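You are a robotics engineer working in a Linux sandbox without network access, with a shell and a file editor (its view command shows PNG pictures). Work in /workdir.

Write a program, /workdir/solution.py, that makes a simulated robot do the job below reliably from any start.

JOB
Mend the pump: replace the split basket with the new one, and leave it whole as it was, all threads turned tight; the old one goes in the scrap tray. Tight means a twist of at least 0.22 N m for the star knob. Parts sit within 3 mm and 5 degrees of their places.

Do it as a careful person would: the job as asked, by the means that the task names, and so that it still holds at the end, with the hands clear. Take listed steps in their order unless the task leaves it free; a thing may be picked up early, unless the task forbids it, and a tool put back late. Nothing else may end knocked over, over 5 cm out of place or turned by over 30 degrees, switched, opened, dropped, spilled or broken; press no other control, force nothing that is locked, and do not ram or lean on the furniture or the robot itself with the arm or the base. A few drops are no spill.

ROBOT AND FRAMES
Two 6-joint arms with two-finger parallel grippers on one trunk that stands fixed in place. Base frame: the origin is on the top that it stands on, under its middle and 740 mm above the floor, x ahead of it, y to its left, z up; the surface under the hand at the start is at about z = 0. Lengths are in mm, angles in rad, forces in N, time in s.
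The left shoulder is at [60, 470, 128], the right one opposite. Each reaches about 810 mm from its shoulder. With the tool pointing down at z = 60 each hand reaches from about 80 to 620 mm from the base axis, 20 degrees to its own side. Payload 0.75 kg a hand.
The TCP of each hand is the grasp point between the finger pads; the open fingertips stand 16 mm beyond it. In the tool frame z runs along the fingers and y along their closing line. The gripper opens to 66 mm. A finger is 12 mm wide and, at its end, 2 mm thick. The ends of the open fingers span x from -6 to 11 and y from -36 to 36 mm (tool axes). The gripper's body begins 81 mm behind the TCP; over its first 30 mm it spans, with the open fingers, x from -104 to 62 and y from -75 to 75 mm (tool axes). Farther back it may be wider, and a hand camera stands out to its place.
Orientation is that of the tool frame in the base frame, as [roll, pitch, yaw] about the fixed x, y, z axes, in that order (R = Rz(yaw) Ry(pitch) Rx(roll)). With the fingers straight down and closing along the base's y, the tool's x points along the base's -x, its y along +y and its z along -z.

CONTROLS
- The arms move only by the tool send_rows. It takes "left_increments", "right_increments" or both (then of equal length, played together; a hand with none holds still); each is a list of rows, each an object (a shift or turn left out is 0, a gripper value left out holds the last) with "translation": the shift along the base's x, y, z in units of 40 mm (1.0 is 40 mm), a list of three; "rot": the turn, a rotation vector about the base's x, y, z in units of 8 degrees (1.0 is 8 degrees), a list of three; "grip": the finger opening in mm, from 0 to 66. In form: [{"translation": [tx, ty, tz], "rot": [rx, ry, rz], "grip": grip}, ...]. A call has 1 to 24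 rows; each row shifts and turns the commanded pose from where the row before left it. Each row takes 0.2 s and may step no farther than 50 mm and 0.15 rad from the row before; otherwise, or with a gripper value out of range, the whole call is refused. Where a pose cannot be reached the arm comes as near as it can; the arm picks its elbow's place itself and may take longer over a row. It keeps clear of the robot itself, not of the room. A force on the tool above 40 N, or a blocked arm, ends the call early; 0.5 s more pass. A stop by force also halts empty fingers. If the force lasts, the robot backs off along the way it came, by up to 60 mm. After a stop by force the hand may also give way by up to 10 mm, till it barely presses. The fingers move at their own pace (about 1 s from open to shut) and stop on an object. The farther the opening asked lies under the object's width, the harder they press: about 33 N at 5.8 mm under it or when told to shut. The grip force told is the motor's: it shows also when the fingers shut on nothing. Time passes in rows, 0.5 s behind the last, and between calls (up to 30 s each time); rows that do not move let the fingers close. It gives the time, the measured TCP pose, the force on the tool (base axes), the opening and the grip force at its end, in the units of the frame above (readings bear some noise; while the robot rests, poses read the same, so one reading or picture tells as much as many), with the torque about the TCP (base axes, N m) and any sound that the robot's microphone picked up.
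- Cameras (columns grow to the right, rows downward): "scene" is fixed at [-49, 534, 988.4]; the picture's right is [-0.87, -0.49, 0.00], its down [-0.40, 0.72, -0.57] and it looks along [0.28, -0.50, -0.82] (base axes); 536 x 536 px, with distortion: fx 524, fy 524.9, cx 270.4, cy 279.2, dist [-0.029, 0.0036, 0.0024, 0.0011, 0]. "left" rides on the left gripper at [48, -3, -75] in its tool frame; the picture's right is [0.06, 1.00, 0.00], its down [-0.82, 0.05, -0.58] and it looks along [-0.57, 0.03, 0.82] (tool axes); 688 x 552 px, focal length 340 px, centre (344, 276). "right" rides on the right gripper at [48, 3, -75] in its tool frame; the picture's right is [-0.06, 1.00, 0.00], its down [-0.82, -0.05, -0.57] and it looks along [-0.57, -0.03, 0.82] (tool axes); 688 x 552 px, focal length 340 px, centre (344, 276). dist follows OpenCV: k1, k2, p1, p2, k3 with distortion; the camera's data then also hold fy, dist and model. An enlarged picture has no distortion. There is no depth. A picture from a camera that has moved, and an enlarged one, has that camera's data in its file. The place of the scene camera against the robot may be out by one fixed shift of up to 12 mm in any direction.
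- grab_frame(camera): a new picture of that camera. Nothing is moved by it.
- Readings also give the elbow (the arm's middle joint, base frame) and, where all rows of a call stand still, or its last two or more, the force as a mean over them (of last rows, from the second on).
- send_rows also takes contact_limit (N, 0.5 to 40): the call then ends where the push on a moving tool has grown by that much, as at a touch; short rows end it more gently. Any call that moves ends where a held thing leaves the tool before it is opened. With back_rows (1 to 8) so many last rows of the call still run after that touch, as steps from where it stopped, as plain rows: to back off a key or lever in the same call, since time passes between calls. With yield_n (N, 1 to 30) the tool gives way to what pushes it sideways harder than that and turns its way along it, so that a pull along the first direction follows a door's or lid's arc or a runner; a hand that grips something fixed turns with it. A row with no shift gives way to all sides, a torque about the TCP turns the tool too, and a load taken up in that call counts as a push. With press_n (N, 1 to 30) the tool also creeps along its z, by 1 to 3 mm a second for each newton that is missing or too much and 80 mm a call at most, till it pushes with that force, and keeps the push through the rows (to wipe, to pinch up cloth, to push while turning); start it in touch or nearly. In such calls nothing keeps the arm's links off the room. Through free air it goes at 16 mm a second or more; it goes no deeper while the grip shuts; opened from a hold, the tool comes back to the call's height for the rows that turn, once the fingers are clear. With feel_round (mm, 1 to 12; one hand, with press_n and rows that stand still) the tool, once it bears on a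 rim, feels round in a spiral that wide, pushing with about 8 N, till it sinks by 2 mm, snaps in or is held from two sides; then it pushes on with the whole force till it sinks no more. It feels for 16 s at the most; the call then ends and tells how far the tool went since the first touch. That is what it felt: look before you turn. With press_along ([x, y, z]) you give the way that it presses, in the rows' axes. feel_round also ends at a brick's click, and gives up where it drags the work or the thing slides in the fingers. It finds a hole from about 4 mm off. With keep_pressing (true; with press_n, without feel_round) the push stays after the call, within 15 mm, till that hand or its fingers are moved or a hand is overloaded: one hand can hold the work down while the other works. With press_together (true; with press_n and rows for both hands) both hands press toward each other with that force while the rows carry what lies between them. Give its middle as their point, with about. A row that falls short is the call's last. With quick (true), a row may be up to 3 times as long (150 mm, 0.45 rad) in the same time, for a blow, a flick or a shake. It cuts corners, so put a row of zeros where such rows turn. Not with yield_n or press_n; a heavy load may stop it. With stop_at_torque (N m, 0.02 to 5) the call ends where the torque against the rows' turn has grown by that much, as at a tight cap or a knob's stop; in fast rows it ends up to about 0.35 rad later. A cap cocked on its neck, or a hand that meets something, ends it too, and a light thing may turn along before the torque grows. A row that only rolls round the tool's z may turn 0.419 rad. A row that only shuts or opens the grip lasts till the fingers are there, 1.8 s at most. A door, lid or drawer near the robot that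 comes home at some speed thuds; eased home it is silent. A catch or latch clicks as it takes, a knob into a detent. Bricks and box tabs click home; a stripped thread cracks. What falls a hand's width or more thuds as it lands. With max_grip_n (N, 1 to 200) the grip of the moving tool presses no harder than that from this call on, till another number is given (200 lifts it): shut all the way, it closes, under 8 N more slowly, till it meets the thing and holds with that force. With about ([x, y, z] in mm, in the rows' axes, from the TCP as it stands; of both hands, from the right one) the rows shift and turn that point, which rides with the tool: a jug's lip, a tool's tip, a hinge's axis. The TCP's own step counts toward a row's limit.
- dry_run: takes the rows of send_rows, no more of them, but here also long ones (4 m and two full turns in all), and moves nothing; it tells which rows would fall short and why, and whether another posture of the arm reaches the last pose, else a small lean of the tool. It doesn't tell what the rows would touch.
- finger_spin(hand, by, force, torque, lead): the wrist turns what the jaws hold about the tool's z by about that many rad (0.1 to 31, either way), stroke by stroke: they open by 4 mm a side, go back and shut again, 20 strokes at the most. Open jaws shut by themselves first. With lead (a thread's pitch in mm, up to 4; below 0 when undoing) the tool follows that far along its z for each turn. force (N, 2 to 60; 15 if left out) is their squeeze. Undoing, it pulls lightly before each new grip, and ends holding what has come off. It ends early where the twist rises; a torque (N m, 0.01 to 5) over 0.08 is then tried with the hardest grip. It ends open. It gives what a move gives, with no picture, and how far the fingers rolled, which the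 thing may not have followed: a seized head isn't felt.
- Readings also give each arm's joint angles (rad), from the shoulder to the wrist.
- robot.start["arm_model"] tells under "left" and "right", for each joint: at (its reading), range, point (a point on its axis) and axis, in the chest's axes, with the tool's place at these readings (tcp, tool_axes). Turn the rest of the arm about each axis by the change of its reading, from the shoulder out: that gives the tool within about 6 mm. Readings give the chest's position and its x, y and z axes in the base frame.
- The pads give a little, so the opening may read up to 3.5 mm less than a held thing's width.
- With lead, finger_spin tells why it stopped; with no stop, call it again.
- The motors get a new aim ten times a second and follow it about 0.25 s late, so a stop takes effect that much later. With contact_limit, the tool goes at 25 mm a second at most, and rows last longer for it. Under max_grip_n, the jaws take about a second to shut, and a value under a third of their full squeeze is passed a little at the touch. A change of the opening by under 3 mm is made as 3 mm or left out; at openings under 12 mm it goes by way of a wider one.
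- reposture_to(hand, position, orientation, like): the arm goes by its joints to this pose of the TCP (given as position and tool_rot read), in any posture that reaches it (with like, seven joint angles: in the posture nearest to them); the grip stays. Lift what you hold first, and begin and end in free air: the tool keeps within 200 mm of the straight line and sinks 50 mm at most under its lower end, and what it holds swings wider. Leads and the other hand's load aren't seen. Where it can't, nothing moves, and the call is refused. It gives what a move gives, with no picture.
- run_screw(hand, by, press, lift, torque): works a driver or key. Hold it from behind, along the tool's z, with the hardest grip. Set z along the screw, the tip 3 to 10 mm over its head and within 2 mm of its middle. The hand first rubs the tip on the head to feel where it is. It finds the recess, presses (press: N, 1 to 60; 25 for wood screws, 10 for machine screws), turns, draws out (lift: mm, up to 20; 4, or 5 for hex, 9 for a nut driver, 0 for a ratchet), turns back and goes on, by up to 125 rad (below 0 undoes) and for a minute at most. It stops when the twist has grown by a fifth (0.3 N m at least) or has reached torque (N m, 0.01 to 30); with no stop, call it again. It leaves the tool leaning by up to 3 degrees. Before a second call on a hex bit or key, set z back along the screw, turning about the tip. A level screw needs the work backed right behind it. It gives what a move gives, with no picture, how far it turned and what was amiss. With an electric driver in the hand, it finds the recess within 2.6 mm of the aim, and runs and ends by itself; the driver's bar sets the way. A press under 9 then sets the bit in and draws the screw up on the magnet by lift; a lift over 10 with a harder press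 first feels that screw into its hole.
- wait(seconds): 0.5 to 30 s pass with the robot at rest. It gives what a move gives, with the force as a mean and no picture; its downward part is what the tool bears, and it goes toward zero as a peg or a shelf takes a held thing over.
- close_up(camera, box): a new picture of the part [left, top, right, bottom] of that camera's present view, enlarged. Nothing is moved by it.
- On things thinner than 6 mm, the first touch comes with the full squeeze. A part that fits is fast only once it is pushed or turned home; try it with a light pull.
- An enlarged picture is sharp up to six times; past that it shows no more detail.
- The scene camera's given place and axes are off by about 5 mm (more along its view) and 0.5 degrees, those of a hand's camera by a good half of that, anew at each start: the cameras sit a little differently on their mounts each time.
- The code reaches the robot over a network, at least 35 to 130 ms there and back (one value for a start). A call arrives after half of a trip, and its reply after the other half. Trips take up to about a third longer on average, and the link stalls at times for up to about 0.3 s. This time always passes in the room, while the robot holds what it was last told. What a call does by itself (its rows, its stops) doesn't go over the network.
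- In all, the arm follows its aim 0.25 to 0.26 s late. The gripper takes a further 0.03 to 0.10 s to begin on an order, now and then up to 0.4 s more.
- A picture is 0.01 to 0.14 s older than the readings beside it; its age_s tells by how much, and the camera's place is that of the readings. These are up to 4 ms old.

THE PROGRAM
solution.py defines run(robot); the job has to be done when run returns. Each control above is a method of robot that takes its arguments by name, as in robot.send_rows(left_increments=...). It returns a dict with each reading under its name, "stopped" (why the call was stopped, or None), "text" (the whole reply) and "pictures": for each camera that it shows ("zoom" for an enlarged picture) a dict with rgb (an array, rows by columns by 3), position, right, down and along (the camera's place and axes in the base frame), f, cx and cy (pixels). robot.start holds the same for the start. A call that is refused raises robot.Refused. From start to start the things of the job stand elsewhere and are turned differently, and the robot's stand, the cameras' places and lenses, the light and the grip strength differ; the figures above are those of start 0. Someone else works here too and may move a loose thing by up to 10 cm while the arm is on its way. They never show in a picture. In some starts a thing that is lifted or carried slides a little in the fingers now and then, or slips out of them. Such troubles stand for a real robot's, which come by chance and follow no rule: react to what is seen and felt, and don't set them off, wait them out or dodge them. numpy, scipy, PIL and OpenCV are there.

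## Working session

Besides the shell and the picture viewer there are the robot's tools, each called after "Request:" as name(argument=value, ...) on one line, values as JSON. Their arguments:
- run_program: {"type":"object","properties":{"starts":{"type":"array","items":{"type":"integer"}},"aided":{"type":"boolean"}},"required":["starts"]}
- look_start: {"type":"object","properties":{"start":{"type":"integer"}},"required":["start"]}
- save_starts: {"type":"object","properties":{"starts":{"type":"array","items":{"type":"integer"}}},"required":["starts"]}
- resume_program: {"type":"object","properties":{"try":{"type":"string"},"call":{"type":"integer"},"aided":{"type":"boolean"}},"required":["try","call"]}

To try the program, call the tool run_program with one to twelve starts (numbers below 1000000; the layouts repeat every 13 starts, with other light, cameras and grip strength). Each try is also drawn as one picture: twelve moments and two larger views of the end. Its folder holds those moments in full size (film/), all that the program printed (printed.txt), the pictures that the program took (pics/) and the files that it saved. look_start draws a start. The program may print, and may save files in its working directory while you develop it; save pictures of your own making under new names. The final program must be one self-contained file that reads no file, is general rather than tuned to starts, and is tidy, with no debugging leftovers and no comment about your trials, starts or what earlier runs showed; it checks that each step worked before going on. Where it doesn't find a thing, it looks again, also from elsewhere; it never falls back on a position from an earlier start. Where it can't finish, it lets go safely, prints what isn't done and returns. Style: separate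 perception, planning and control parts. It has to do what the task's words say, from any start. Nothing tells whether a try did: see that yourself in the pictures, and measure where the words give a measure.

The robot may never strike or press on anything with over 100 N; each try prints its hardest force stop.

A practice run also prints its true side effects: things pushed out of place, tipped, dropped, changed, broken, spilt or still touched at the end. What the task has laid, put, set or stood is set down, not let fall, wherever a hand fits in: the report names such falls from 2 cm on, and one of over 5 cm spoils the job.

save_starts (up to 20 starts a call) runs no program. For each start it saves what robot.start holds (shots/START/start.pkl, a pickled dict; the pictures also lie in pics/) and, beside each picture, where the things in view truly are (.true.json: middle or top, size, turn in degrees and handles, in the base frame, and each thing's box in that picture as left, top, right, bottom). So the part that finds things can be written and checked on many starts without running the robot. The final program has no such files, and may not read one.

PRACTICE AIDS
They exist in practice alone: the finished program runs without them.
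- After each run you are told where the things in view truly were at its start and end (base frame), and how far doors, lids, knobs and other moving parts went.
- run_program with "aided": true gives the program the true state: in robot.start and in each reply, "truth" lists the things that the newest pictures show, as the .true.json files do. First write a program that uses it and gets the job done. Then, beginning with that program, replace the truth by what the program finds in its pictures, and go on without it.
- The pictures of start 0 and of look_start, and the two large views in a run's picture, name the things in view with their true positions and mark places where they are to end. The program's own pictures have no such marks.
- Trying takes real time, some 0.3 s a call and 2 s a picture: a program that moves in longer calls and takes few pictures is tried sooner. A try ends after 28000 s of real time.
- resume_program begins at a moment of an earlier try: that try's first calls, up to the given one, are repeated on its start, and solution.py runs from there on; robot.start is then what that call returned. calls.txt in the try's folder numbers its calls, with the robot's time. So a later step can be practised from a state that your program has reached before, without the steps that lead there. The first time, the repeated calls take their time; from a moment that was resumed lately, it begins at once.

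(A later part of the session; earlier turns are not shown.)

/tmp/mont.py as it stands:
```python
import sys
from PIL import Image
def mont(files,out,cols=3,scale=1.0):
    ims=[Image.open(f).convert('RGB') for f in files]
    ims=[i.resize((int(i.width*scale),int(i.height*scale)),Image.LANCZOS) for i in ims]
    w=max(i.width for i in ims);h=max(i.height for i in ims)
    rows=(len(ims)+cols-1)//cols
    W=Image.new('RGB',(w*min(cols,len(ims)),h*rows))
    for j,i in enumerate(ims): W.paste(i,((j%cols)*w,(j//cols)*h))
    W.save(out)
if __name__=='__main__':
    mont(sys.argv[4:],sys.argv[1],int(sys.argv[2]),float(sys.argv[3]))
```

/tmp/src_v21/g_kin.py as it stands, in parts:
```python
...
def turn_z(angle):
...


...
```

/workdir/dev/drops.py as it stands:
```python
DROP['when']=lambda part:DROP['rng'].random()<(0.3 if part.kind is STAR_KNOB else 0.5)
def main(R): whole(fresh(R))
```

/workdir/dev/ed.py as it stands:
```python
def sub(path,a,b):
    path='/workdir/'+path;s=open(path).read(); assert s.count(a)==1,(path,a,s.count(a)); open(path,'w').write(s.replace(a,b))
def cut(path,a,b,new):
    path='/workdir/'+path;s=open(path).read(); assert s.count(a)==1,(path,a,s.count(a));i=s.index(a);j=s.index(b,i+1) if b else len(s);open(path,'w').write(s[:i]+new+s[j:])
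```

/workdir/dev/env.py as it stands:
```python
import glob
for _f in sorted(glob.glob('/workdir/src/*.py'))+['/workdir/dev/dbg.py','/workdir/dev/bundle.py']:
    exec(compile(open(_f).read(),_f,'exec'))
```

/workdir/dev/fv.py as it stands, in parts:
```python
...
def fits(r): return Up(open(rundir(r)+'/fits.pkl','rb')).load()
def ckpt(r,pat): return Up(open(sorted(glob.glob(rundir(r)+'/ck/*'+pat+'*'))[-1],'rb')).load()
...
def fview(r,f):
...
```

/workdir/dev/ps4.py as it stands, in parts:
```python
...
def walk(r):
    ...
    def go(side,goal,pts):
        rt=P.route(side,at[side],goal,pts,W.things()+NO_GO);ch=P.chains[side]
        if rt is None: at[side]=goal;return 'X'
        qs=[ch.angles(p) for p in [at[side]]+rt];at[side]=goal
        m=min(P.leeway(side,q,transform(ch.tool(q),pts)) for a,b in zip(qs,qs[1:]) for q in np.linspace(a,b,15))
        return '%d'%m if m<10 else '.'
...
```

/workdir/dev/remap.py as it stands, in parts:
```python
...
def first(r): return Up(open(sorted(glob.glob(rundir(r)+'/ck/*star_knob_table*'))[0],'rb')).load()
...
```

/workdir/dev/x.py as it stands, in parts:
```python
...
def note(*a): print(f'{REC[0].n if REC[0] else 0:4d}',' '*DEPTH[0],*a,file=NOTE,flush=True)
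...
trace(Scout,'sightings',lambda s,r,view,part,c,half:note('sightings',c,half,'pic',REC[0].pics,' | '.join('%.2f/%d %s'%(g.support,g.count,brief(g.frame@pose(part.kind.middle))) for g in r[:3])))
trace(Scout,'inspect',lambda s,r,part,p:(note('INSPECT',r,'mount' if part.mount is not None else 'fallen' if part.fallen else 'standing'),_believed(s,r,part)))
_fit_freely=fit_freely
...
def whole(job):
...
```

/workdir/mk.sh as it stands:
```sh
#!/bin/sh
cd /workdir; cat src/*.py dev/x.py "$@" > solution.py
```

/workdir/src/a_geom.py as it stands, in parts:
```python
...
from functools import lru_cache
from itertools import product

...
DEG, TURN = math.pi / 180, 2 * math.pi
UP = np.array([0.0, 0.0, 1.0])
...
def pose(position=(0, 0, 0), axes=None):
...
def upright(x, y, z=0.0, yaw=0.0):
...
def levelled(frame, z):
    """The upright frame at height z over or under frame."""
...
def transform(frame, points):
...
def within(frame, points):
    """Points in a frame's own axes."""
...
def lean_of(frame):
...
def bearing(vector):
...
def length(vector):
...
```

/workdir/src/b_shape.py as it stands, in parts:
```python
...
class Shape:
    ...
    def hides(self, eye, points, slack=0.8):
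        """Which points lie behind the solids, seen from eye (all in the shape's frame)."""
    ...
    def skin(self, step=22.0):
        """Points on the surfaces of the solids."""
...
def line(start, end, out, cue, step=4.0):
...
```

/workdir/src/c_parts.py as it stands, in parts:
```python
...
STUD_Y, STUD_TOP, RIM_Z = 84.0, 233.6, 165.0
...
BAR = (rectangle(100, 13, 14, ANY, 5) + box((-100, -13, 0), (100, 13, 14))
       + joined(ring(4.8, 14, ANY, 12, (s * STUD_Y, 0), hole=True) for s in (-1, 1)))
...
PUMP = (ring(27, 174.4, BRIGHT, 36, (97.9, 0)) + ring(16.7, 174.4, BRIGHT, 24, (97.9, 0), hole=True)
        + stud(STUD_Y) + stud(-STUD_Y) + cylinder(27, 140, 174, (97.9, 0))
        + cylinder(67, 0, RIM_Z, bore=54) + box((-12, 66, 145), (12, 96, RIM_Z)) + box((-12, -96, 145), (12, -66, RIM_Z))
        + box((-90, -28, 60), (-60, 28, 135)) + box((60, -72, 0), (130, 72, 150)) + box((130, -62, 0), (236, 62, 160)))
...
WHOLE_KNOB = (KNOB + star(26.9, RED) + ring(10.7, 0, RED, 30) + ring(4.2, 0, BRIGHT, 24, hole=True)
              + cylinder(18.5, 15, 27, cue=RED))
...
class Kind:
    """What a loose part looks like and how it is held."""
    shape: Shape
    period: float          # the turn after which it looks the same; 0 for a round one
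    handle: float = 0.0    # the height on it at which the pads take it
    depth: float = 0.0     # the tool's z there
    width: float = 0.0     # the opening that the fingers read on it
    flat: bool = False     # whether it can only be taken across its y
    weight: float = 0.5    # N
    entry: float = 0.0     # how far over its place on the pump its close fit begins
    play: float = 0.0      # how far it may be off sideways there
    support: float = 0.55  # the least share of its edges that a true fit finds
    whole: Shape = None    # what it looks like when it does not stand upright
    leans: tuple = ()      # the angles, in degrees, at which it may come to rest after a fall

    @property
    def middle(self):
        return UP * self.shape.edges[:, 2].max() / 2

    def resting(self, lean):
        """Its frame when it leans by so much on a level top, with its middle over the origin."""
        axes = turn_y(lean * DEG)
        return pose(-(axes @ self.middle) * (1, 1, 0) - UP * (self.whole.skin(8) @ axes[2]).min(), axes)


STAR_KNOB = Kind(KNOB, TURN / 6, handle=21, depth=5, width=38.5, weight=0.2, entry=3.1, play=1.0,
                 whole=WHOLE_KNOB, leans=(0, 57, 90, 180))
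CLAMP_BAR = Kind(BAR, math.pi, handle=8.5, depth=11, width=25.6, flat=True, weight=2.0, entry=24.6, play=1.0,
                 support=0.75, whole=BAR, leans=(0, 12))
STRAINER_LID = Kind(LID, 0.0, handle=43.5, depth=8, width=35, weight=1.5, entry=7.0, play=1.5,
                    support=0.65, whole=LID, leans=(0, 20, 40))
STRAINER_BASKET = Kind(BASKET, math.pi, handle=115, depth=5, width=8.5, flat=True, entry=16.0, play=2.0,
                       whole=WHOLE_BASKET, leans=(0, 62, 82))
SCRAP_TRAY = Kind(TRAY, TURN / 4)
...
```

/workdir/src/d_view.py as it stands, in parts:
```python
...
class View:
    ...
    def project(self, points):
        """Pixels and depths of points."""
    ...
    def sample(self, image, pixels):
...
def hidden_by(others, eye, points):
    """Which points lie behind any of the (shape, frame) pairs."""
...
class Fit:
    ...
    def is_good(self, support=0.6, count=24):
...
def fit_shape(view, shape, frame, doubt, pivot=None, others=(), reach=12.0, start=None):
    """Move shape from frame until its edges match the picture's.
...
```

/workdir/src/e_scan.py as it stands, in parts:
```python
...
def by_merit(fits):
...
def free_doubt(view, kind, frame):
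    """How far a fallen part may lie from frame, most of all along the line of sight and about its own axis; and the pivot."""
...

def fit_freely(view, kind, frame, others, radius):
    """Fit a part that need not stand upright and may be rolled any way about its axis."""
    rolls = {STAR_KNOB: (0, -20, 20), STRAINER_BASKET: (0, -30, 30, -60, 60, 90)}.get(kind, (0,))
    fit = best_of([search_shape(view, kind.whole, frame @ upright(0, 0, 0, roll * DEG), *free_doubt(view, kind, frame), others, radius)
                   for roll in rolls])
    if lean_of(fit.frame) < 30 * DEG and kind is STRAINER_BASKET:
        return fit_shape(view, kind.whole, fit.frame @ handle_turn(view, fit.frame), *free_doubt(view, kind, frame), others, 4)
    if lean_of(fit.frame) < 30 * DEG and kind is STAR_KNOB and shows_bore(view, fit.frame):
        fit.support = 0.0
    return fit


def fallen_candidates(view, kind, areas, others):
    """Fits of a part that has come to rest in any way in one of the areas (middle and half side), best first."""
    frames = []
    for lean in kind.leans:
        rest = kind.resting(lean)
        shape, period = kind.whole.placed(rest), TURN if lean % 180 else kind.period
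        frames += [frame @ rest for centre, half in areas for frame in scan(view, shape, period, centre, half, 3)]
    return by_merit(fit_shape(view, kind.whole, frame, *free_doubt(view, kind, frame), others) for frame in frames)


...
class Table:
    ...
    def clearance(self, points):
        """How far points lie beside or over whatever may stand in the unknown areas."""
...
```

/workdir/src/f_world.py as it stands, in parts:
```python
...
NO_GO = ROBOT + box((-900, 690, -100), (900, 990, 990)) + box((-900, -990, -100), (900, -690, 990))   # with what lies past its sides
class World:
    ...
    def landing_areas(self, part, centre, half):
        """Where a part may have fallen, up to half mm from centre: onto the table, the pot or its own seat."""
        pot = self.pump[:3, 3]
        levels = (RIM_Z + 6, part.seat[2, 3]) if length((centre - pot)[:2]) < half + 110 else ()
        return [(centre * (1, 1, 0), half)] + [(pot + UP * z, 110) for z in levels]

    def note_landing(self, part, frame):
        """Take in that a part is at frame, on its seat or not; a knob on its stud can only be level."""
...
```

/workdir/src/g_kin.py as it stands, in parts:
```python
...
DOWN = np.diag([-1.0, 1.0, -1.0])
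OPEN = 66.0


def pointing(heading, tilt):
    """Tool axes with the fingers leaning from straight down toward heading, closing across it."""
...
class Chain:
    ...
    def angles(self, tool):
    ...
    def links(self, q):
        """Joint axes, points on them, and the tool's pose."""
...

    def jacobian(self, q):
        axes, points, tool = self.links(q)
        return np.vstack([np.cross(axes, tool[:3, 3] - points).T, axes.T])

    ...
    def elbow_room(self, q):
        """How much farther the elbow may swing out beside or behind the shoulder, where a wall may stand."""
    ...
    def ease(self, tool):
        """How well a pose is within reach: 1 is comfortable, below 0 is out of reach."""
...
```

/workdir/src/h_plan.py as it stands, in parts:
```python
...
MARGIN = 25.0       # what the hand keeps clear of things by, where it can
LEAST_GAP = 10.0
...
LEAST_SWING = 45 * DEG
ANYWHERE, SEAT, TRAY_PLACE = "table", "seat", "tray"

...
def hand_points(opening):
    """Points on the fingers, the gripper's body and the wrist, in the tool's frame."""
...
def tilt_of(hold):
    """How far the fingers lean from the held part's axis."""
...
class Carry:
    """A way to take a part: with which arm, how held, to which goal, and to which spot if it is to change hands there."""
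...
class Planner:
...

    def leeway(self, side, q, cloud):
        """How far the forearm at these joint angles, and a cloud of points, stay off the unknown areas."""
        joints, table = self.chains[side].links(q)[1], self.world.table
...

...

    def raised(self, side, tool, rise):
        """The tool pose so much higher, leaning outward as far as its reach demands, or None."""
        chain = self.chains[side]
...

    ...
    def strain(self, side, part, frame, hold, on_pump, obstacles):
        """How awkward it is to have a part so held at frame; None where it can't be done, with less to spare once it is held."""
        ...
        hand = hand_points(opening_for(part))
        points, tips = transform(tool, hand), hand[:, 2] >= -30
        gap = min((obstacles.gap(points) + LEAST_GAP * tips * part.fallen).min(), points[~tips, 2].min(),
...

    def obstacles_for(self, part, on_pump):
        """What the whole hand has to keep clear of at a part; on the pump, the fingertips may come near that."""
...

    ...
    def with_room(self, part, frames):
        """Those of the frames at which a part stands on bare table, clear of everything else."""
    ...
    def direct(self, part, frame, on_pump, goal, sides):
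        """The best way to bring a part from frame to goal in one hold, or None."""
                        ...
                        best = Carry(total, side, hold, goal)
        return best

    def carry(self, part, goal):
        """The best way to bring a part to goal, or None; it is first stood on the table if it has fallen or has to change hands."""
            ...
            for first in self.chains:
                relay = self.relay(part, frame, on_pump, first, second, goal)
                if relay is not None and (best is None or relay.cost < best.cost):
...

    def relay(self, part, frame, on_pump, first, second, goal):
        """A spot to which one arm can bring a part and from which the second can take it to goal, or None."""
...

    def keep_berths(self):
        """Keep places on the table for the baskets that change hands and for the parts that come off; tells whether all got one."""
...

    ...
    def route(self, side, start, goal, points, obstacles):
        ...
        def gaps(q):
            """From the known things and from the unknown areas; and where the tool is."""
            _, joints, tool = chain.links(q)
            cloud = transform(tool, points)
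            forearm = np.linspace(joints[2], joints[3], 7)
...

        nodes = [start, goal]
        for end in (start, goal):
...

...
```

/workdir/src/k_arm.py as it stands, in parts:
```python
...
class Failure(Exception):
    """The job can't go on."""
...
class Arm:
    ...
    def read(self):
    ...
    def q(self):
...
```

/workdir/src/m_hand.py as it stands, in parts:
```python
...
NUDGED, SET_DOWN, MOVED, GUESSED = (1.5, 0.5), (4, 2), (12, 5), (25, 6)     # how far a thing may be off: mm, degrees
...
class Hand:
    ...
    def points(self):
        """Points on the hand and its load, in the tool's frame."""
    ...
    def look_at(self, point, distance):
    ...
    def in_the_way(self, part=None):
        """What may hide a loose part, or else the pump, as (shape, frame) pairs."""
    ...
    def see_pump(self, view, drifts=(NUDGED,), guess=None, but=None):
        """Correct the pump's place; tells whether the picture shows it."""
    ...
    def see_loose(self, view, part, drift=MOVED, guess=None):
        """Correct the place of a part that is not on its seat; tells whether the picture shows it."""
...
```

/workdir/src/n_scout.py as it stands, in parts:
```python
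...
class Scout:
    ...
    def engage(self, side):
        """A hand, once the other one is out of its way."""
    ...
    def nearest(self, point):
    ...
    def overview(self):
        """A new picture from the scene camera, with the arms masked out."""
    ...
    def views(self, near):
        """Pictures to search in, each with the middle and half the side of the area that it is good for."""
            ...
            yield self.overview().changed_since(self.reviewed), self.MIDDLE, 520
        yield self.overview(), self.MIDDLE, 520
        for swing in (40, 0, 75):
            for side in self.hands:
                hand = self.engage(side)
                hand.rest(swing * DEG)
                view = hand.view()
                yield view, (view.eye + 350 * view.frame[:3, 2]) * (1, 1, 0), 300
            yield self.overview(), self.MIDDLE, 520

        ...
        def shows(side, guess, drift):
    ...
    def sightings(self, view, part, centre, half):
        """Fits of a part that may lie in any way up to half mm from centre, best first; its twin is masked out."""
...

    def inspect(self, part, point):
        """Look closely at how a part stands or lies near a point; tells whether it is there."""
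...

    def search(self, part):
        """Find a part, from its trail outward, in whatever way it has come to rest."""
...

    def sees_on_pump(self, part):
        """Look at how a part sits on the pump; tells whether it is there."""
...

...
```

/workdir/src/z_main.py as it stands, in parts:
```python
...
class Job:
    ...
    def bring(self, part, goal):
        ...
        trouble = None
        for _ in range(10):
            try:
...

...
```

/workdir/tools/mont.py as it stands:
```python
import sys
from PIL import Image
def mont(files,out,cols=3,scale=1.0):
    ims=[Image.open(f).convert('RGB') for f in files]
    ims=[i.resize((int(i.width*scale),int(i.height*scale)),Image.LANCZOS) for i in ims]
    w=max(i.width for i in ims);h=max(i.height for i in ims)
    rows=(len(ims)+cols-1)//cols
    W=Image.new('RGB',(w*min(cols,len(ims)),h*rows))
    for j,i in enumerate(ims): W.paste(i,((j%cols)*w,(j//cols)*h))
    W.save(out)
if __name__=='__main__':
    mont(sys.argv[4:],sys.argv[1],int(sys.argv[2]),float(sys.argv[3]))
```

```bash
cd /workdir; cat > /tmp/col.py <<'EOF'
exec(open('/workdir/dev/fv.py').read().split("if __name__")[0])
import re,ast
out={}
for d in sorted(glob.glob('/workdir/runs/03[02]_start*')+glob.glob('/workdir/runs/029_start*')):
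    try: F=fits(d)
    except Exception as e: print(d,e);continue
    L=open(d+'/notes.txt').read().split('\n')
    for i,l in enumerate(L):
        if 'INSPECT' not in l: continue
        n=int(l[:4]);fs=[f for f in F if f[0]==n and f[2]=='free']
        if not fs: continue
        f=max(fs,key=lambda f:f[8]**3*math.sqrt(f[9]))
        m=re.search(r'(\w+ \w+) believed (.*) true (.*)',L[i+1]);T=ast.literal_eval(m[3])
        kind={'knob':STAR_KNOB,'bar':CLAMP_BAR,'lid':STRAINER_LID,'basket':STRAINER_BASKET}[m[1].split()[1]]
        c=transform(f[7],kind.middle);dist=min([length(c-t[0]) for t in T],default=999)
        if f[8]<0.55: continue
        v=fview(d,f);pts=transform(f[7],kind.whole.skin(6));pts=c+(pts-c)*0.7
        ok=v.shows(pts)&~hidden_by(f[10],v.eye,pts)
        if ok.sum()<5: continue
        col=np.median(v.sample(v.layers,v.project(pts[ok])[0][None])[0],axis=0)
        out.setdefault((m[1].split()[1],'true' if dist<25 else 'false'),[]).append((f[8],f[9],col,d.split('start')[1]+':'+str(n)))
np.set_printoptions(precision=2)
for k,v in sorted(out.items()):
    v.sort(key=lambda x:x[0],reverse=k[1]=='false');C=np.array([x[2] for x in v])
    print(k,len(v),'col min',C.min(0),'max',C.max(0))
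    for x in v[:7]: print('    %.2f/%d'%x[:2],x[2],x[3])
EOF
time python3 /tmp/col.py
```

```text
('bar', 'false') 1 col min [3.23 0.09 0.14] max [3.23 0.09 0.14]
    0.77/113 [3.23 0.09 0.14] 117:219
('bar', 'true') 18 col min [ 2.99 -0.01 -0.  ] max [3.92 0.05 0.08]
    1.00/66 [3.92 0.03 0.02] 117:221
    1.00/110 [3.53 0.05 0.06] 117:248
    1.00/93 [3.44 0.05 0.06] 117:273
    1.00/78 [ 3.08 -0.01 -0.  ] 119:303
    1.00/92 [3.65 0.03 0.06] 121:470
    1.00/88 [3.42 0.03 0.07] 121:494
    1.00/88 [3.55 0.03 0.06] 121:518
('basket', 'false') 18 col min [ 1. -0. -0.] max [3.62 0.19 0.45]
    0.77/82 [2.23 0.05 0.12] 87:83
    0.74/61 [1.18 0.07 0.09] 125:393
    0.72/293 [3.62 0.08 0.11] 117:363
    0.71/110 [1.92 0.06 0.05] 125:406
    0.69/202 [2.41 0.19 0.45] 120:235
    0.67/52 [1.08 0.04 0.06] 125:403
    0.67/73 [1.1  0.04 0.06] 125:396
('basket', 'true') 19 col min [ 1.92 -0.02 -0.01] max [3.61 0.23 0.4 ]
    0.72/287 [3.16 0.02 0.08] 87:93
    0.74/209 [ 3.61 -0.02 -0.01] 83:58
    0.76/204 [3.11 0.01 0.02] 81:98
    0.79/222 [2.69 0.03 0.08] 91:314
    0.80/266 [2.81 0.04 0.07] 81:59
    0.81/214 [1.97 0.22 0.39] 121:323
    0.81/220 [2.85 0.05 0.1 ] 78:56
('knob', 'false') 4 col min [ 2.22 -0.03  0.04] max [2.88 0.69 0.7 ]
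    0.80/134 [2.22 0.69 0.11] 118:108
    0.78/9 [ 2.88 -0.03  0.04] 122:182
    0.62/90 [2.66 0.17 0.7 ] 118:237
    0.60/124 [2.42 0.24 0.68] 126:171
('knob', 'true') 27 col min [2.03 0.6  0.03] max [2.68 0.75 0.22]
    0.64/149 [2.32 0.7  0.18] 126:146
    0.64/133 [2.19 0.61 0.13] 128:172
    0.67/132 [2.31 0.63 0.14] 126:84
    0.69/133 [2.52 0.62 0.14] 126:106
    0.73/158 [2.57 0.68 0.15] 126:134
    0.74/155 [2.11 0.74 0.19] 116:88
    0.75/151 [2.42 0.6  0.03] 89:159
('lid', 'false') 15 col min [ 1.39 -0.01  0.05] max [3.61 0.29 0.84]
    0.92/157 [ 2.62 -0.    0.06] 120:397
    0.87/157 [ 2.83 -0.01  0.06] 120:368
    0.85/155 [ 2.76 -0.01  0.07] 120:344
    0.74/115 [3.61 0.02 0.05] 125:309
    0.74/42 [1.39 0.05 0.06] 124:264
    0.73/142 [2.21 0.04 0.07] 124:364
    0.71/148 [2.25 0.04 0.08] 124:378
('lid', 'true') 22 col min [ 2.21 -0.09 -0.03] max [ 3.   -0.    0.06]
    0.68/144 [ 2.5  -0.04  0.02] 124:256
    0.78/97 [ 2.63 -0.03  0.02] 124:288
    0.84/141 [ 2.63 -0.04  0.02] 124:397
    0.89/142 [ 2.59 -0.04  0.02] 124:390
    0.89/137 [ 2.68 -0.    0.06] 120:295
    0.91/157 [ 2.63 -0.    0.06] 120:321
    0.91/160 [ 3.   -0.08 -0.  ] 117:331
real	0m3.544s
user	0m3.163s
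sys	0m0.377s
```

```bash
cd /workdir; cat > /tmp/e1.py <<'EOF'
exec(open('/workdir/dev/ed.py').read())
sub('src/g_kin.py','''    def jacobian(self, q):''','''    def forearm(self, q):
        """Points on the forearm's middle line."""
        return np.linspace(*self.links(q)[1][2:4], 7)

    def jacobian(self, q):''')
sub('src/g_kin.py','OPEN = 66.0\n','OPEN = 66.0\nARM_RADIUS = 40.0\n')
cut('src/h_plan.py','    def leeway(self, side, q, cloud):','    def raised(','''    def gaps(self, side, q, cloud, obstacles):
        """How far the forearm at these joint angles, and a cloud of points, stay off the obstacles and off the unknown areas."""
        forearm = self.chains[side].forearm(q)
        return np.array([min(gap(cloud).min(), gap(forearm).min() - ARM_RADIUS) for gap in (obstacles.gap, self.world.table.clearance)])

    def look_poses(self, side, point, distance):
        """Poses from which the hand's camera sees point clear of the fingers, from about that far if it can, best first."""
        chain, things = self.chains[side], self.world.things()
        heading, obstacles, hidden = bearing(point - chain.shoulder), things + NO_GO, []
        for turn, farther in product((0, 90, -90, 150, -150), (0, 50, 100, 160, -50)):
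            ray = np.array([-math.sin(15 * DEG), 0, math.cos(15 * DEG)])
            for tilt in range(0, 61, 5):
                axes = pointing(heading + turn * DEG, tilt * DEG)
                tool = pose(point - axes @ (CAMERA + (distance + farther) * ray), axes)
                if chain.ease(tool) > 0.6 and self.gaps(side, chain.angles(tool), transform(tool, hand_points(OPEN)), obstacles).min() > MARGIN:
                    if things.hides(transform(tool, CAMERA), point[None] - 45 * axes @ ray).any():
                        hidden.append(tool)
                    else:
                        yield tool
                    break
        yield from hidden

''')
sub('src/h_plan.py','ANYWHERE, SEAT','CAMERA = np.array([48.0, 0.0, -75.0])   # about where it sits, in the tool\'s frame\nANYWHERE, SEAT')
cut('src/h_plan.py','        points, tips = transform(tool, hand), hand[:, 2] >= -30','    def obstacles_for','''        points, tips, q = transform(tool, hand), hand[:, 2] >= -30, chain.angles(tool)
        gap, leeway = self.gaps(side, q, points[~tips], obstacles)
        gap = min(gap, obstacles.gap(points[tips]).min() + LEAST_GAP * part.fallen, points[~tips, 2].min(),
                  PUMP.gap(within(self.world.pump, points[~tips])).min())
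        if gap < (4 if held else LEAST_GAP):
            return None
        return 14 * (1 - ease) + 3 * abs(q[5]) + 6 * abs(q[3]) + max(0.0, MARGIN - gap) + max(0.0, MARGIN - leeway)

''')
cut('src/h_plan.py','            _, joints, tool = chain.links(q)\n','        nodes = [start, goal]','''            tool = chain.tool(q)
            cloud = transform(tool, points)
            room = self.gaps(side, q, cloud, obstacles)
            return np.minimum(room, (min(cloud[:, 2].min() + 8, chain.elbow_room(q)), np.inf)), tool[:3, 3]

''')
EOF
python3 /tmp/e1.py; sed -i 's/P.leeway(side,q,transform(ch.tool(q),pts))/P.gaps(side,q,transform(ch.tool(q),pts),NO_GO)[1]/' dev/ps4.py
cat > /tmp/lk.py <<'EOF'
exec(open('/workdir/dev/fv.py').read().split("if __name__")[0])
n,J=ckpt('032_start122','star_knob_table');W,P=J.world,J.planner
ch=P.chains['left'];print(np.round(ch.low,2),np.round(ch.high,2))
for dist in (230,400):
  for r in (110,130,150,170,190,210,240):
    row=[]
    for b in (0,-30,-60,-90,-120):
        p=ch.shoulder*(1,1,0)+turn_z(b*DEG)@(r,0,15)
        t=next(P.look_poses('left',p,dist),None)
        row.append('   none     ' if t is None else 'q5 %4.1f z%3d'%(ch.angles(t)[5],t[2,3]))
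    print(dist,r,' | '.join(row))
n,J=ckpt('032_start128','failed');W,P=J.world,J.planner
k=[k for k in W.knobs if k.frame is not None][0];print(k.frame[:3,3])
c=P.carry(k,SEAT);print(c.side,c.cost,tilt_of(c.hold)/DEG,None if c.relay is None else c.relay[:3,3])
print([np.round(t[:3,3]) for t in P.look_poses('left',k.frame[:3,3]+UP*27,280)])
EOF
time python3 /tmp/lk.py
```

```text
[-3.05 -1.62 -0.16 -3.05 -1.83 -3.05] [3.05 1.42 2.91 3.05 2.2  3.05]
230 110 q5 -2.8 z120 | q5 -2.9 z154 | q5  2.9 z154 | q5  2.8 z120 | q5  2.8 z110
230 130 q5 -2.7 z128 | q5 -2.5 z292 | q5  2.1 z254 | q5  2.7 z128 | q5  2.7 z120
230 150 q5 -2.4 z143 | q5 -2.7 z110 | q5  2.1 z203 | q5  2.4 z143 | q5  2.7 z120
230 170 q5 -2.4 z143 | q5 -2.3 z149 | q5  2.0 z157 | q5  2.4 z143 | q5 -1.9 z316
230 190 q5 -2.3 z143 | q5  0.0 z162 | q5 -2.0 z310 | q5  2.3 z143 | q5 -1.8 z316
230 210 q5  0.0 z316 | q5  0.0 z162 | q5  0.0 z113 | q5 -1.8 z316 | q5 -1.8 z316
230 240 q5  0.0 z316 | q5 -0.0 z162 | q5  0.0 z162 | q5 -1.8 z316 | q5 -1.8 z316
400 110 q5 -2.6 z247 | q5  2.3 z320 | q5  2.3 z320 | q5  2.4 z311 | q5 -2.3 z320
400 130 q5 -2.0 z326 | q5 -2.5 z301 | q5  2.2 z320 | q5  2.4 z311 | q5 -2.2 z320
400 150 q5 -1.9 z326 | q5 -2.4 z301 | q5  1.9 z326 | q5  2.3 z311 | q5 -1.9 z326
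400 170 q5 -1.9 z326 | q5 -1.9 z326 | q5  1.9 z326 | q5 -2.1 z320 | q5 -1.9 z326
400 190 q5 -1.9 z326 | q5 -0.0 z326 | q5 -2.0 z320 | q5 -2.0 z320 | q5 -1.9 z326
400 210 q5  0.0 z326 | q5 -0.0 z326 | q5 -1.8 z326 | q5 -1.8 z326 | q5 -1.8 z326
400 240 q5  0.0 z326 | q5 -0.0 z326 | q5 -1.8 z326 | q5 -1.8 z326 | q5 -1.8 z326
[279.86 -60.37   0.  ]
left 103.49221215387179 40.00000000000001 None
[array([241.,  32., 306.]), array([221.,  82., 348.])]
real	0m4.131s
user	0m4.305s
sys	0m0.028s
```

```bash
cd /workdir; cat > /tmp/e2.py <<'EOF'
exec(open('/workdir/dev/ed.py').read())
sub('src/c_parts.py','''    support: float = 0.55  # the least share of its edges that a true fit finds
''','''    support: float = 0.55  # the least share of its edges that a true fit finds
    proof: float = 0.8     # the share that no chance match in its colour finds
''')
sub('src/c_parts.py','                 whole=WHOLE_KNOB, leans','                 support=0.55, proof=0.62, whole=WHOLE_KNOB, leans') if 0 else None
sub('src/c_parts.py','                 whole=WHOLE_KNOB, leans','                 proof=0.62, whole=WHOLE_KNOB, leans')
sub('src/c_parts.py','support=0.75, whole=BAR','support=0.75, proof=0.88, whole=BAR')
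sub('src/c_parts.py','leans=(0, 62, 82)','leans=(0, 36, 62, 82)')
sub('src/f_world.py','''        """Where a part may have fallen, up to half mm from centre: onto the table, the pot or its own seat."""
        pot = self.pump[:3, 3]
        levels = (RIM_Z + 6, part.seat[2, 3]) if length((centre - pot)[:2]) < half + 110 else ()
''','''        """Where a part may have fallen, up to half mm from centre: onto the table, onto the pot, part way into it or onto its seat."""
        pot, seat = self.pump[:3, 3], part.seat[2, 3]
        levels = {RIM_Z + 6, min(RIM_Z + 6, seat + 58), seat} if length((centre - pot)[:2]) < half + 110 else ()
''')
sub('src/e_scan.py','def fit_freely(','''def has_colour(view, kind, frame, others):
    """Whether the picture has a part's colour where it would lie at frame: red for a knob, else a light grey."""
    points = 0.3 * transform(frame, kind.middle) + 0.7 * transform(frame, kind.whole.skin(8))
    points = points[view.shows(points) & ~hidden_by(others, view.eye, points)]
    if len(points) < 5:
        return False
    light, red, yellow = np.median(view.sample(view.layers, view.project(points)[0][None])[0], axis=0)
    return light > 1.4 and yellow < 0.55 and (red > 0.3) == (kind is STAR_KNOB)


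def fit_freely(''')
sub('src/e_scan.py','''    return by_merit(fit_shape(view, kind.whole, frame, *free_doubt(view, kind, frame), others) for frame in frames)
''','''    fits = [fit_shape(view, kind.whole, frame, *free_doubt(view, kind, frame), others) for frame in frames]
    return by_merit(fit for fit in fits if has_colour(view, kind, fit.frame, others))
''')
cut('src/n_scout.py','    def inspect(self, part, point):','    def sees_on_pump','''    def inspect(self, part, point, support):
        """Look closely for a part near a point; gives the support that it has there, and takes in how it lies if that is enough."""
        world, hand = self.world, self.engage(self.nearest(point))
        view = hand.look_at(point, 230)
        if length((point - world.pump[:3, 3])[:2]) < 150:
            hand.see_pump(view, but=part)
        fits = by_merit(fit_freely(view, part.kind, guess.frame, hand.in_the_way(part), 9)
                        for guess in self.sightings(view, part, point, 100)[:4])
        if not fits or fits[0].count < 0.3 * len(part.kind.whole.edges):
            return 0.0
        if fits[0].support >= support:
            frame = fits[0].frame
            world.note_landing(part, frame)
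            if lean_of(frame) < 12 * DEG and frame[2, 3] < 12 and not part.cramped:
                hand.see_loose(view, part, GUESSED, levelled(frame, 0.0))
        return fits[0].support

    def search(self, part):
        """Find a part, from its trail outward, in whatever way it has come to rest; a poor match counts if there is no good one."""
        kind, tried = part.kind, {}
        for view, centre, half in self.views(part.trail):
            for guess in self.sightings(view, part, centre, half)[:6]:
                point = transform(guess.frame, kind.middle)
                if guess.is_good(0.45, 40) and self.world.table.clearance(point) > -30 and all(length(point - other) > 60 for other in tried):
                    with suppress(Mishap):
                        tried[tuple(point)] = 0.0
                        tried[tuple(point)] = self.inspect(part, point, kind.proof)
                    if tried[tuple(point)] >= kind.proof:
                        return
        for point in sorted(tried, key=tried.get, reverse=True):
            if tried[point] >= kind.support and self.inspect(part, np.array(point), kind.support) >= kind.support:
                return
        raise Failure(f"the {part.name} is nowhere to be seen")

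''')
sub('src/n_scout.py','''            yield self.overview(), self.MIDDLE, 520

    def guesses''','''            yield self.overview(), self.MIDDLE, 520
        for side, hand in self.hands.items():
            shoulder = hand.arm.chain.shoulder * (1, 1, 0)
            point = shoulder + (110, -math.copysign(110, shoulder[1]), 0)
            with suppress(Mishap):
                yield self.engage(side).look_at(point, 400), point, 250

    def guesses''')
sub('src/z_main.py','for _ in range(10):','for _ in range(16):')
sub('dev/x.py',"lambda s,r,part,p:(note('INSPECT',r,","lambda s,r,part,p,sup:(note('INSPECT',r>=sup,'%.2f'%r,")
EOF
python3 /tmp/e2.py; cat > /tmp/lk.py <<'EOF'
exec(open('/workdir/dev/fv.py').read().split("if __name__")[0])
n,J=ckpt('032_start128','0706');W,P=J.world,J.planner
k=[k for k in W.knobs if k.frame is not None][0];print(k.frame[:3,3])
c=P.carry(k,SEAT);print(c.side,c.cost,tilt_of(c.hold)/DEG,None if c.relay is None else c.relay[:3,3])
EOF
time python3 /tmp/lk.py; ls runs | grep 031 | tr '\n' ' '; ls runs/031_start104; (time python3 dev/ps4.py $(for s in 116 117 118 119 120 121 122; do echo 032_start$s; done) > /tmp/a.txt) 2>&1 | grep real & python3 dev/ps4.py $(for s in 123 124 125 126 128; do echo 032_start$s; done) 030_start101 030_start102 027_start62 > /tmp/b.txt 2>&1; wait; cat /tmp/a.txt /tmp/b.txt
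```

```text
[ 300.53 -199.28    0.  ]
right 105.65039124969292 0.0 [280. -60.   0.]
031_start104 031_start105 031_start106 031_start107 031_start108 031_start109 031_start110 031_start111 031_start112 031_start113 031_start114 031_start115 calls.txt
film
film.png
pics
printed.txt
solution.py
real	4m7.127s
032_start116 12 berths True 32s
    knL c3 t0 l. . . | knL c6 t0 l. . . | clL c4 t0 l. . . | liL c1 t0 l. . . | spL c4 t0 l. . . | neR c63 t24 r. l. . . | neL c30 t24 r. l. . . | liL c1 t0 l. . . | clL c5 t0 l. . . | knL c7 t0 l. . . | knL c13 t0 l. . .
032_start117 0 berths True 48s
    knR c36 t15 l. . . | knL c9 t0 r. l. . . | clL c26 t19 l. . . | liR c14 t15 r. l. . . | spL c26 t27 r. l. . . | neR c22 t19 r. l. . . | liR c14 t15 l. . . | clL c29 t15 r. l. . . | knR c35 t15 r. l. . . | knL c9 t0 r. l. . .
032_start118 1 berths True 45s
    knL c4 t0 l. . . | knL c3 t0 l. . . | clL c3 t0 l. . . | liL c1 t0 l. . . | spL c20 t24 l. . . | neR c85 t0 r. l. . 8 | neL c55 t27 r8 l. . . | liL c1 t0 l. . . | clL c3 t0 l. . . | knL c9 t0 l. . . | knL c6 t0 l. . .
032_start119 2 berths True 39s
    knR c22 t6 l. . . | knR c39 t19 l. . . | clR c32 t24 l. . . | liR c18 t19 l. . . | spR c56 t24 l. . . | spL c21 t0 r. l. . . | neR c30 t19 r. l. . . | liR c19 t19 l. . . | clR c32 t24 l. . . | knR c25 t7 l. . . | knR c40 t19 l. . .
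032_start120 3 berths True 32s
    knR c15 t1 l. . . | knR c1 t0 l. . . | clR c4 t0 l. . . | liR c7 t7 l. . . | spL c22 t27 r. l. . . | neR c18 t7 r. l. . . | liR c7 t7 l. . . | clR c4 t0 l. . . | knR c16 t4 l. . . | knR c0 t0 l. . .
032_start121 4 berths True 23s
    knR c23 t7 l. . . | knR c0 t0 l. . . | clR c3 t0 l. . . | liR c6 t4 l. . . | spL c26 t27 r. l. . . | neR c19 t7 r. l. . . | liR c6 t4 l. . . | clR c3 t0 l. . . | knR c23 t7 l. . . | knR c0 t0 l. . .
032_start122 5 berths True 27s
    knR c22 t7 l. . . | knR c0 t0 l. . . | clR c4 t0 l. . . | liR c8 t7 l. . . | spL c21 t27 r. l. . . | neR c18 t11 r. l. . . | liR c8 t7 l. . . | clR c4 t0 l. . . | knR c22 t7 l. . . | knR c0 t0 l. . .
032_start123 6 berths True 25s
    knR c37 t18 l. . . | knR c6 t0 l. . . | clR c13 t4 l. . . | liR c13 t15 l. . . | spL c27 t27 r. l. . . | neR c24 t19 r. l. . . | liR c13 t15 l. . . | clR c13 t4 l. . . | knR c39 t19 l. . . | knR c10 t0 l. . .
032_start124 7 berths True 47s
    knL c31 t14 l. . . | knR c4 t0 r. l. . . | clR c7 t0 l. . . | liR c3 t0 l. . . | spL c41 t32 r. l. . . | neR c19 t0 r. l. . . | liR c6 t0 l. . . | clR c13 t0 l. . . | knL c36 t15 r. l. . . | knR c9 t0 r. l. . .
032_start125 8 berths True 80s
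    knL c52 t24 l. . . | knR c19 t6 r. l. . . | clL c28 t15 r. l. . . | liR c26 t24 r. l. . . | spL c25 t24 r. l. . . | neR c77 t27 r. l. -3 -4 | liR c30 t24 l. . . | clL c33 t15 r. l. . . | knL c56 t24 l. . . | knR c19 t7 r. l. . .
032_start126 9 berths True 33s
    knL c2 t0 l. . . | knL c2 t0 l. . . | clL c3 t0 l. . . | liL c1 t0 l. . . | spL c4 t0 l. . . | neR c51 t32 r. l. . . | liL c1 t0 r. l. . . | clL c3 t0 l. . . | knL c4 t0 l. . . | knL c4 t0 l. . .
032_start128 11 berths True 69s
    knL c8 t0 l. . . | knL c7 t0 l. . . | clL c12 t0 l. . . | liL c5 t4 l. . . | spL c68 t11 l. . . | spR c38 t11 r. l. . . | neL c77 t4 r. l. -33 -28 | liL c5 t4 l. . . | clL c20 t0 l. . . | knL c8 t0 l. . . | knL c14 t0 l. . .
Traceback (most recent call last):
  File "/workdir/dev/ps4.py", line 34, in <module>
    for r in sys.argv[1:]: walk(r)
                           ~~~~^^^
  File "/workdir/dev/ps4.py", line 5, in walk
    n,J=Up(open(sorted(glob.glob(rundir(r)+'/ck/*star_knob_table*'))[0],'rb')).load();W,P=J.world,J.planner;t0=time.time();out=[]
                                 ~~~~~~^^^
  File "<string>", line 6, in rundir
IndexError: list index out of range
real	0m1.557s
user	0m1.718s
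sys	0m0.036s
```

```bash
cd /workdir; grep -E "=====|plan " runs/032_start125/notes.txt | uniq | cut -c1-100 | head -14; grep -E "=====|plan " runs/032_start128/notes.txt | uniq | cut -c1-100 | sed -n 12,30p; cat dev/umap.py
```

```text
  34  ===== star knob table t 59.5 real 118
  35    plan left tilt 24 cost 52 None
  37    plan left tilt 24 cost 52 None
 133  ===== star knob table t 396.4 real 530
 134    plan right tilt 6 cost 19 None
 138    plan right tilt 6 cost 19 None
 232  ===== clamp bar table t 724.3 real 925
 233    plan left tilt 16 cost 29 None
 236    plan left tilt 16 cost 29 None
 260    plan left tilt 0 cost 66 None
 262    plan left tilt 0 cost 67 None
 283  ===== strainer lid table t 824.2 real 1051
 284    plan right tilt 24 cost 27 None
 287    plan right tilt 24 cost 26 None
 232    plan left tilt 0 cost 12 None
 235    plan left tilt 0 cost 12 None
 260  ===== strainer lid table t 550.5 real 708
 261    plan left tilt 4 cost 5 None
 263    plan left tilt 4 cost 5 None
 287  ===== split basket tray t 601.5 real 781
 288    plan left tilt 0 cost 65 [160.   0.   0.   0.   0.]
 294    plan left tilt 0 cost 65 [160.   0.   0.   0.   0.]
 320    plan right tilt 28 cost 37 None
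 326    plan right tilt 28 cost 37 None
 348    plan right tilt 0 cost 19 None
 352    plan right tilt 0 cost 15 None
 376  ===== new basket seat t 784.5 real 1000
 377    plan left tilt 4 cost 77 None
 382    plan left tilt 0 cost 79 None
 403    plan left tilt 0 cost 24 None
 407    plan left tilt 0 cost 24 None
 434  ===== strainer lid seat t 909.6 real 1149
 435    plan left tilt 8 cost 8 None
exec(open('/workdir/dev/fv.py').read().split("if __name__")[0])
def umap(r,pat='_end'):
    n,job=ckpt(r,pat);W=job.world;T=W.table;g=T.grid
    im=np.zeros(g.shape[:2]+(3,),np.uint8);im[T.bare]=(120,120,120)
    known=(W.things()+ROBOT).gap(g+UP*10)<10;im[known]=(0,0,200)
    unk=(~T.bare&~known).astype(np.uint8)
    d=cv2.distanceTransform(unk,cv2.DIST_L2,5)*4
    core=d>70;dd=cv2.distanceTransform((~core).astype(np.uint8),cv2.DIST_L2,5)*4
    im[(dd<95)&(unk>0)]=(120,40,40)
    L=pickle.load(open(rundir(r)+'/log.pkl','rb'))
    for _,_,_,rep in L:
        tr=rep.get('truth');tr=tr['things'] if isinstance(tr,dict) else tr or []
        t=[t for t in tr if t['name']=='leaflet']
        if t:
            P=transform(upright(*t[0]['centre'][:2],0,t[0]['yaw']*DEG),[(-210,-96,0),(210,-96,0),(210,96,0),(-210,96,0)])
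            cv2.polylines(im,[((P[:,:2]-g[0,0,:2])/4).astype(np.int32)],True,(255,255,0));break
    return cv2.resize(im[::-1],None,fx=1.5,fy=1.5,interpolation=cv2.INTER_NEAREST)
if __name__=='__main__': sheet([umap(r,'0_star' if 0 else 'star_knob_table') for r in sys.argv[1:]],cols=3,scale=1)
```

```bash
cd /workdir; python3 dev/umap.py 032_start128 032_start125 030_start102; cp /tmp/a.png /tmp/b.png; python3 tools/mont.py /tmp/c.png 2 1 runs/032_start128/pics/000_scene.png runs/032_start125/pics/000_scene.png 2>&1 | tail -1; ls runs/032_start128/pics | head -3
```

```text
000_left.json
000_left.png
000_right.json
```

View /tmp/b.png

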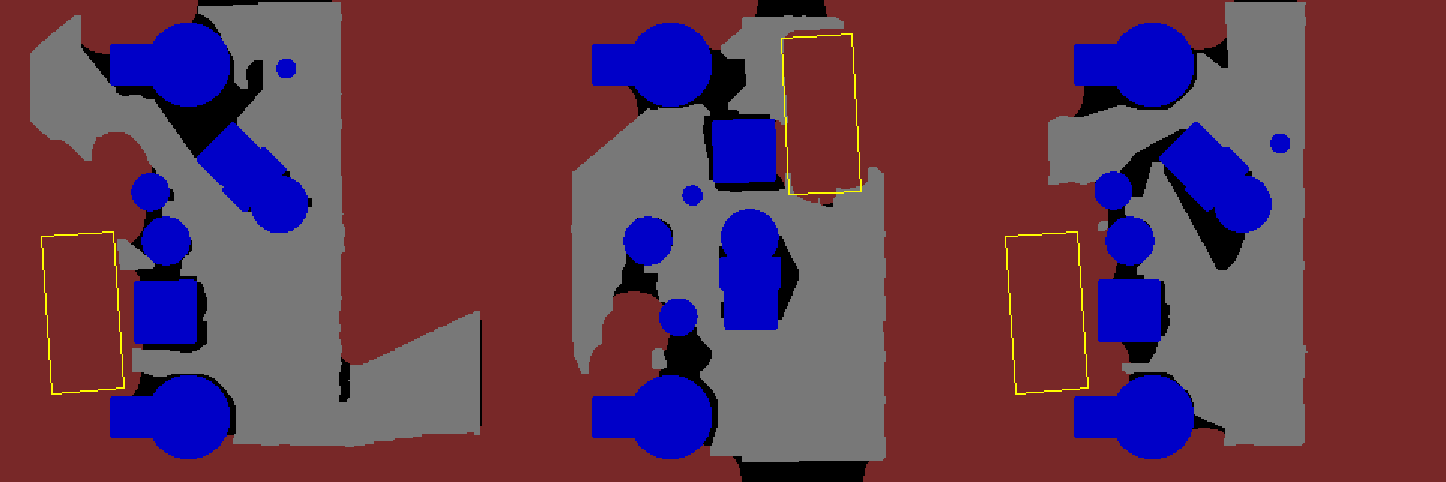

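```bash
cd /workdir; cat > /tmp/e3.py <<'EOF'
exec(open('/workdir/dev/ed.py').read())
cut('src/h_plan.py','    def relay(self, part','    def keep_berths','''    def relays(self, part, frame, on_pump, first, second, goal):
        """Ways for one arm to bring a part to a spot from which the second can take it to goal."""
        holds, obstacles = self.holds(first, part, frame, on_pump)[:8], self.obstacles_for(part, False)
        shoulders = [self.chains[side].shoulder for side in (first, second)]
        spots = sorted(self.spots(first, part), key=lambda s: s[0] / 4 + max(length(s[1] - p) for p in shoulders) / 10)
        for _, spot in spots[:40 if holds else 0]:
            for place in self.with_room(part, [upright(*spot, turn * DEG) for turn in range(0, 360 if part.flat else 1, 30)]):
                strains = [(cost, hold, self.strain(first, part, place, hold, False, obstacles)) for cost, hold in holds]
                ways = [(cost + strain, hold) for cost, hold, strain in strains if strain is not None]
                onward = self.direct(part, place, False, goal, [second]) if ways else None
                if onward is not None:
                    cost, hold = min(ways, key=lambda way: way[0])
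                    yield Carry(30 + max(cost, onward.cost), first, hold, ANYWHERE, place)
                    break

''')
cut('src/h_plan.py','''                relay = self.relay(''','        return best\n\n    def relays','''                for relay in islice(self.relays(part, frame, on_pump, first, second, goal), 6):
                    if best is None or relay.cost < best.cost:
                        best = relay
                    if relay.cost < 70:
                        break
''')
sub('src/a_geom.py','import product','import islice, product')
EOF
python3 /tmp/e3.py; time python3 /tmp/lk.py;  (time python3 dev/ps4.py $(for s in 116 118 119; do echo 032_start$s; done) > /tmp/a.txt) 2>&1 | grep real & python3 dev/ps4.py $(for s in 125 126 128; do echo 032_start$s; done) 027_start62 > /tmp/b.txt 2>&1; wait; cat /tmp/a.txt /tmp/b.txt
```

```text
[ 300.53 -199.28    0.  ]
right 82.79790742508126 0.0 [260. -80.   0.]
real	2m27.767s
032_start116 12 berths True 30s
    knL c3 t0 l. . . | knL c6 t0 l. . . | clL c4 t0 l. . . | liL c1 t0 l. . . | spL c4 t0 l. . . | neR c63 t24 r. l. . . | neL c30 t24 r. l. . . | liL c1 t0 l. . . | clL c5 t0 l. . . | knL c7 t0 l. . . | knL c13 t0 l. . .
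032_start118 1 berths True 79s
    knL c4 t0 l. . . | knL c3 t0 l. . . | clL c3 t0 l. . . | liL c1 t0 l. . . | spL c20 t24 l. . . | neR c85 t0 r. l. . 8 | neL c55 t27 r8 l. . . | liL c1 t0 l. . . | clL c3 t0 l. . . | knL c9 t0 l. . . | knL c6 t0 l. . .
032_start119 2 berths True 38s
    knR c22 t6 l. . . | knR c39 t19 l. . . | clR c32 t24 l. . . | liR c18 t19 l. . . | spR c56 t24 l. . . | spL c21 t0 r. l. . . | neR c30 t19 r. l. . . | liR c19 t19 l. . . | clR c32 t24 l. . . | knR c25 t7 l. . . | knR c40 t19 l. . .
032_start125 8 berths True 51s
    knL c52 t24 l. . . | knR c19 t6 r. l. . . | clL c28 t15 r. l. . . | liR c26 t24 r. l. . . | spL c25 t24 r. l. . . | neR c77 t27 r. l. -3 -4 | liR c30 t24 l. . . | clL c33 t15 r. l. . . | knL c56 t24 l. . . | knR c19 t7 r. l. . .
032_start126 9 berths True 31s
    knL c2 t0 l. . . | knL c2 t0 l. . . | clL c3 t0 l. . . | liL c1 t0 l. . . | spL c4 t0 l. . . | neR c51 t32 r. l. . . | liL c1 t0 r. l. . . | clL c3 t0 l. . . | knL c4 t0 l. . . | knL c4 t0 l. . .
032_start128 11 berths True 71s
    knL c8 t0 l. . . | knL c7 t0 l. . . | clL c12 t0 l. . . | liL c5 t4 l. . . | spL c68 t11 l. . . | spR c38 t11 r. l. . . | neL c77 t4 r. l. -33 -28 | liL c5 t4 l. . . | clL c20 t0 l. . . | knL c8 t0 l. . . | knL c14 t0 l. . .
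027_start62 10 berths True 27s
    knR c12 t1 l. . . | knR c0 t0 l. . . | clR c2 t0 l. . . | liR c0 t0 l. . . | spL c35 t36 r. l. . . | neR c16 t0 r. l. . . | liR c0 t0 l. . . | clR c2 t0 l. . . | knR c13 t4 l. . . | knR c0 t0 l. . .
real	0m2.480s
user	0m2.649s
sys	0m0.036s
```

```bash
cd /workdir; sed -i 's/range(0, 360 if part.flat else 1, 30)/range(0, 360, 30)/' src/h_plan.py; python3 /tmp/lk.py; ./mk.sh dev/inject.py dev/drops.py; python3 -c "import ast;ast.parse(open('solution.py').read())"
```

```text
[ 300.53 -199.28    0.  ]
right 82.79790742508126 0.0 [260. -80.   0.]
```

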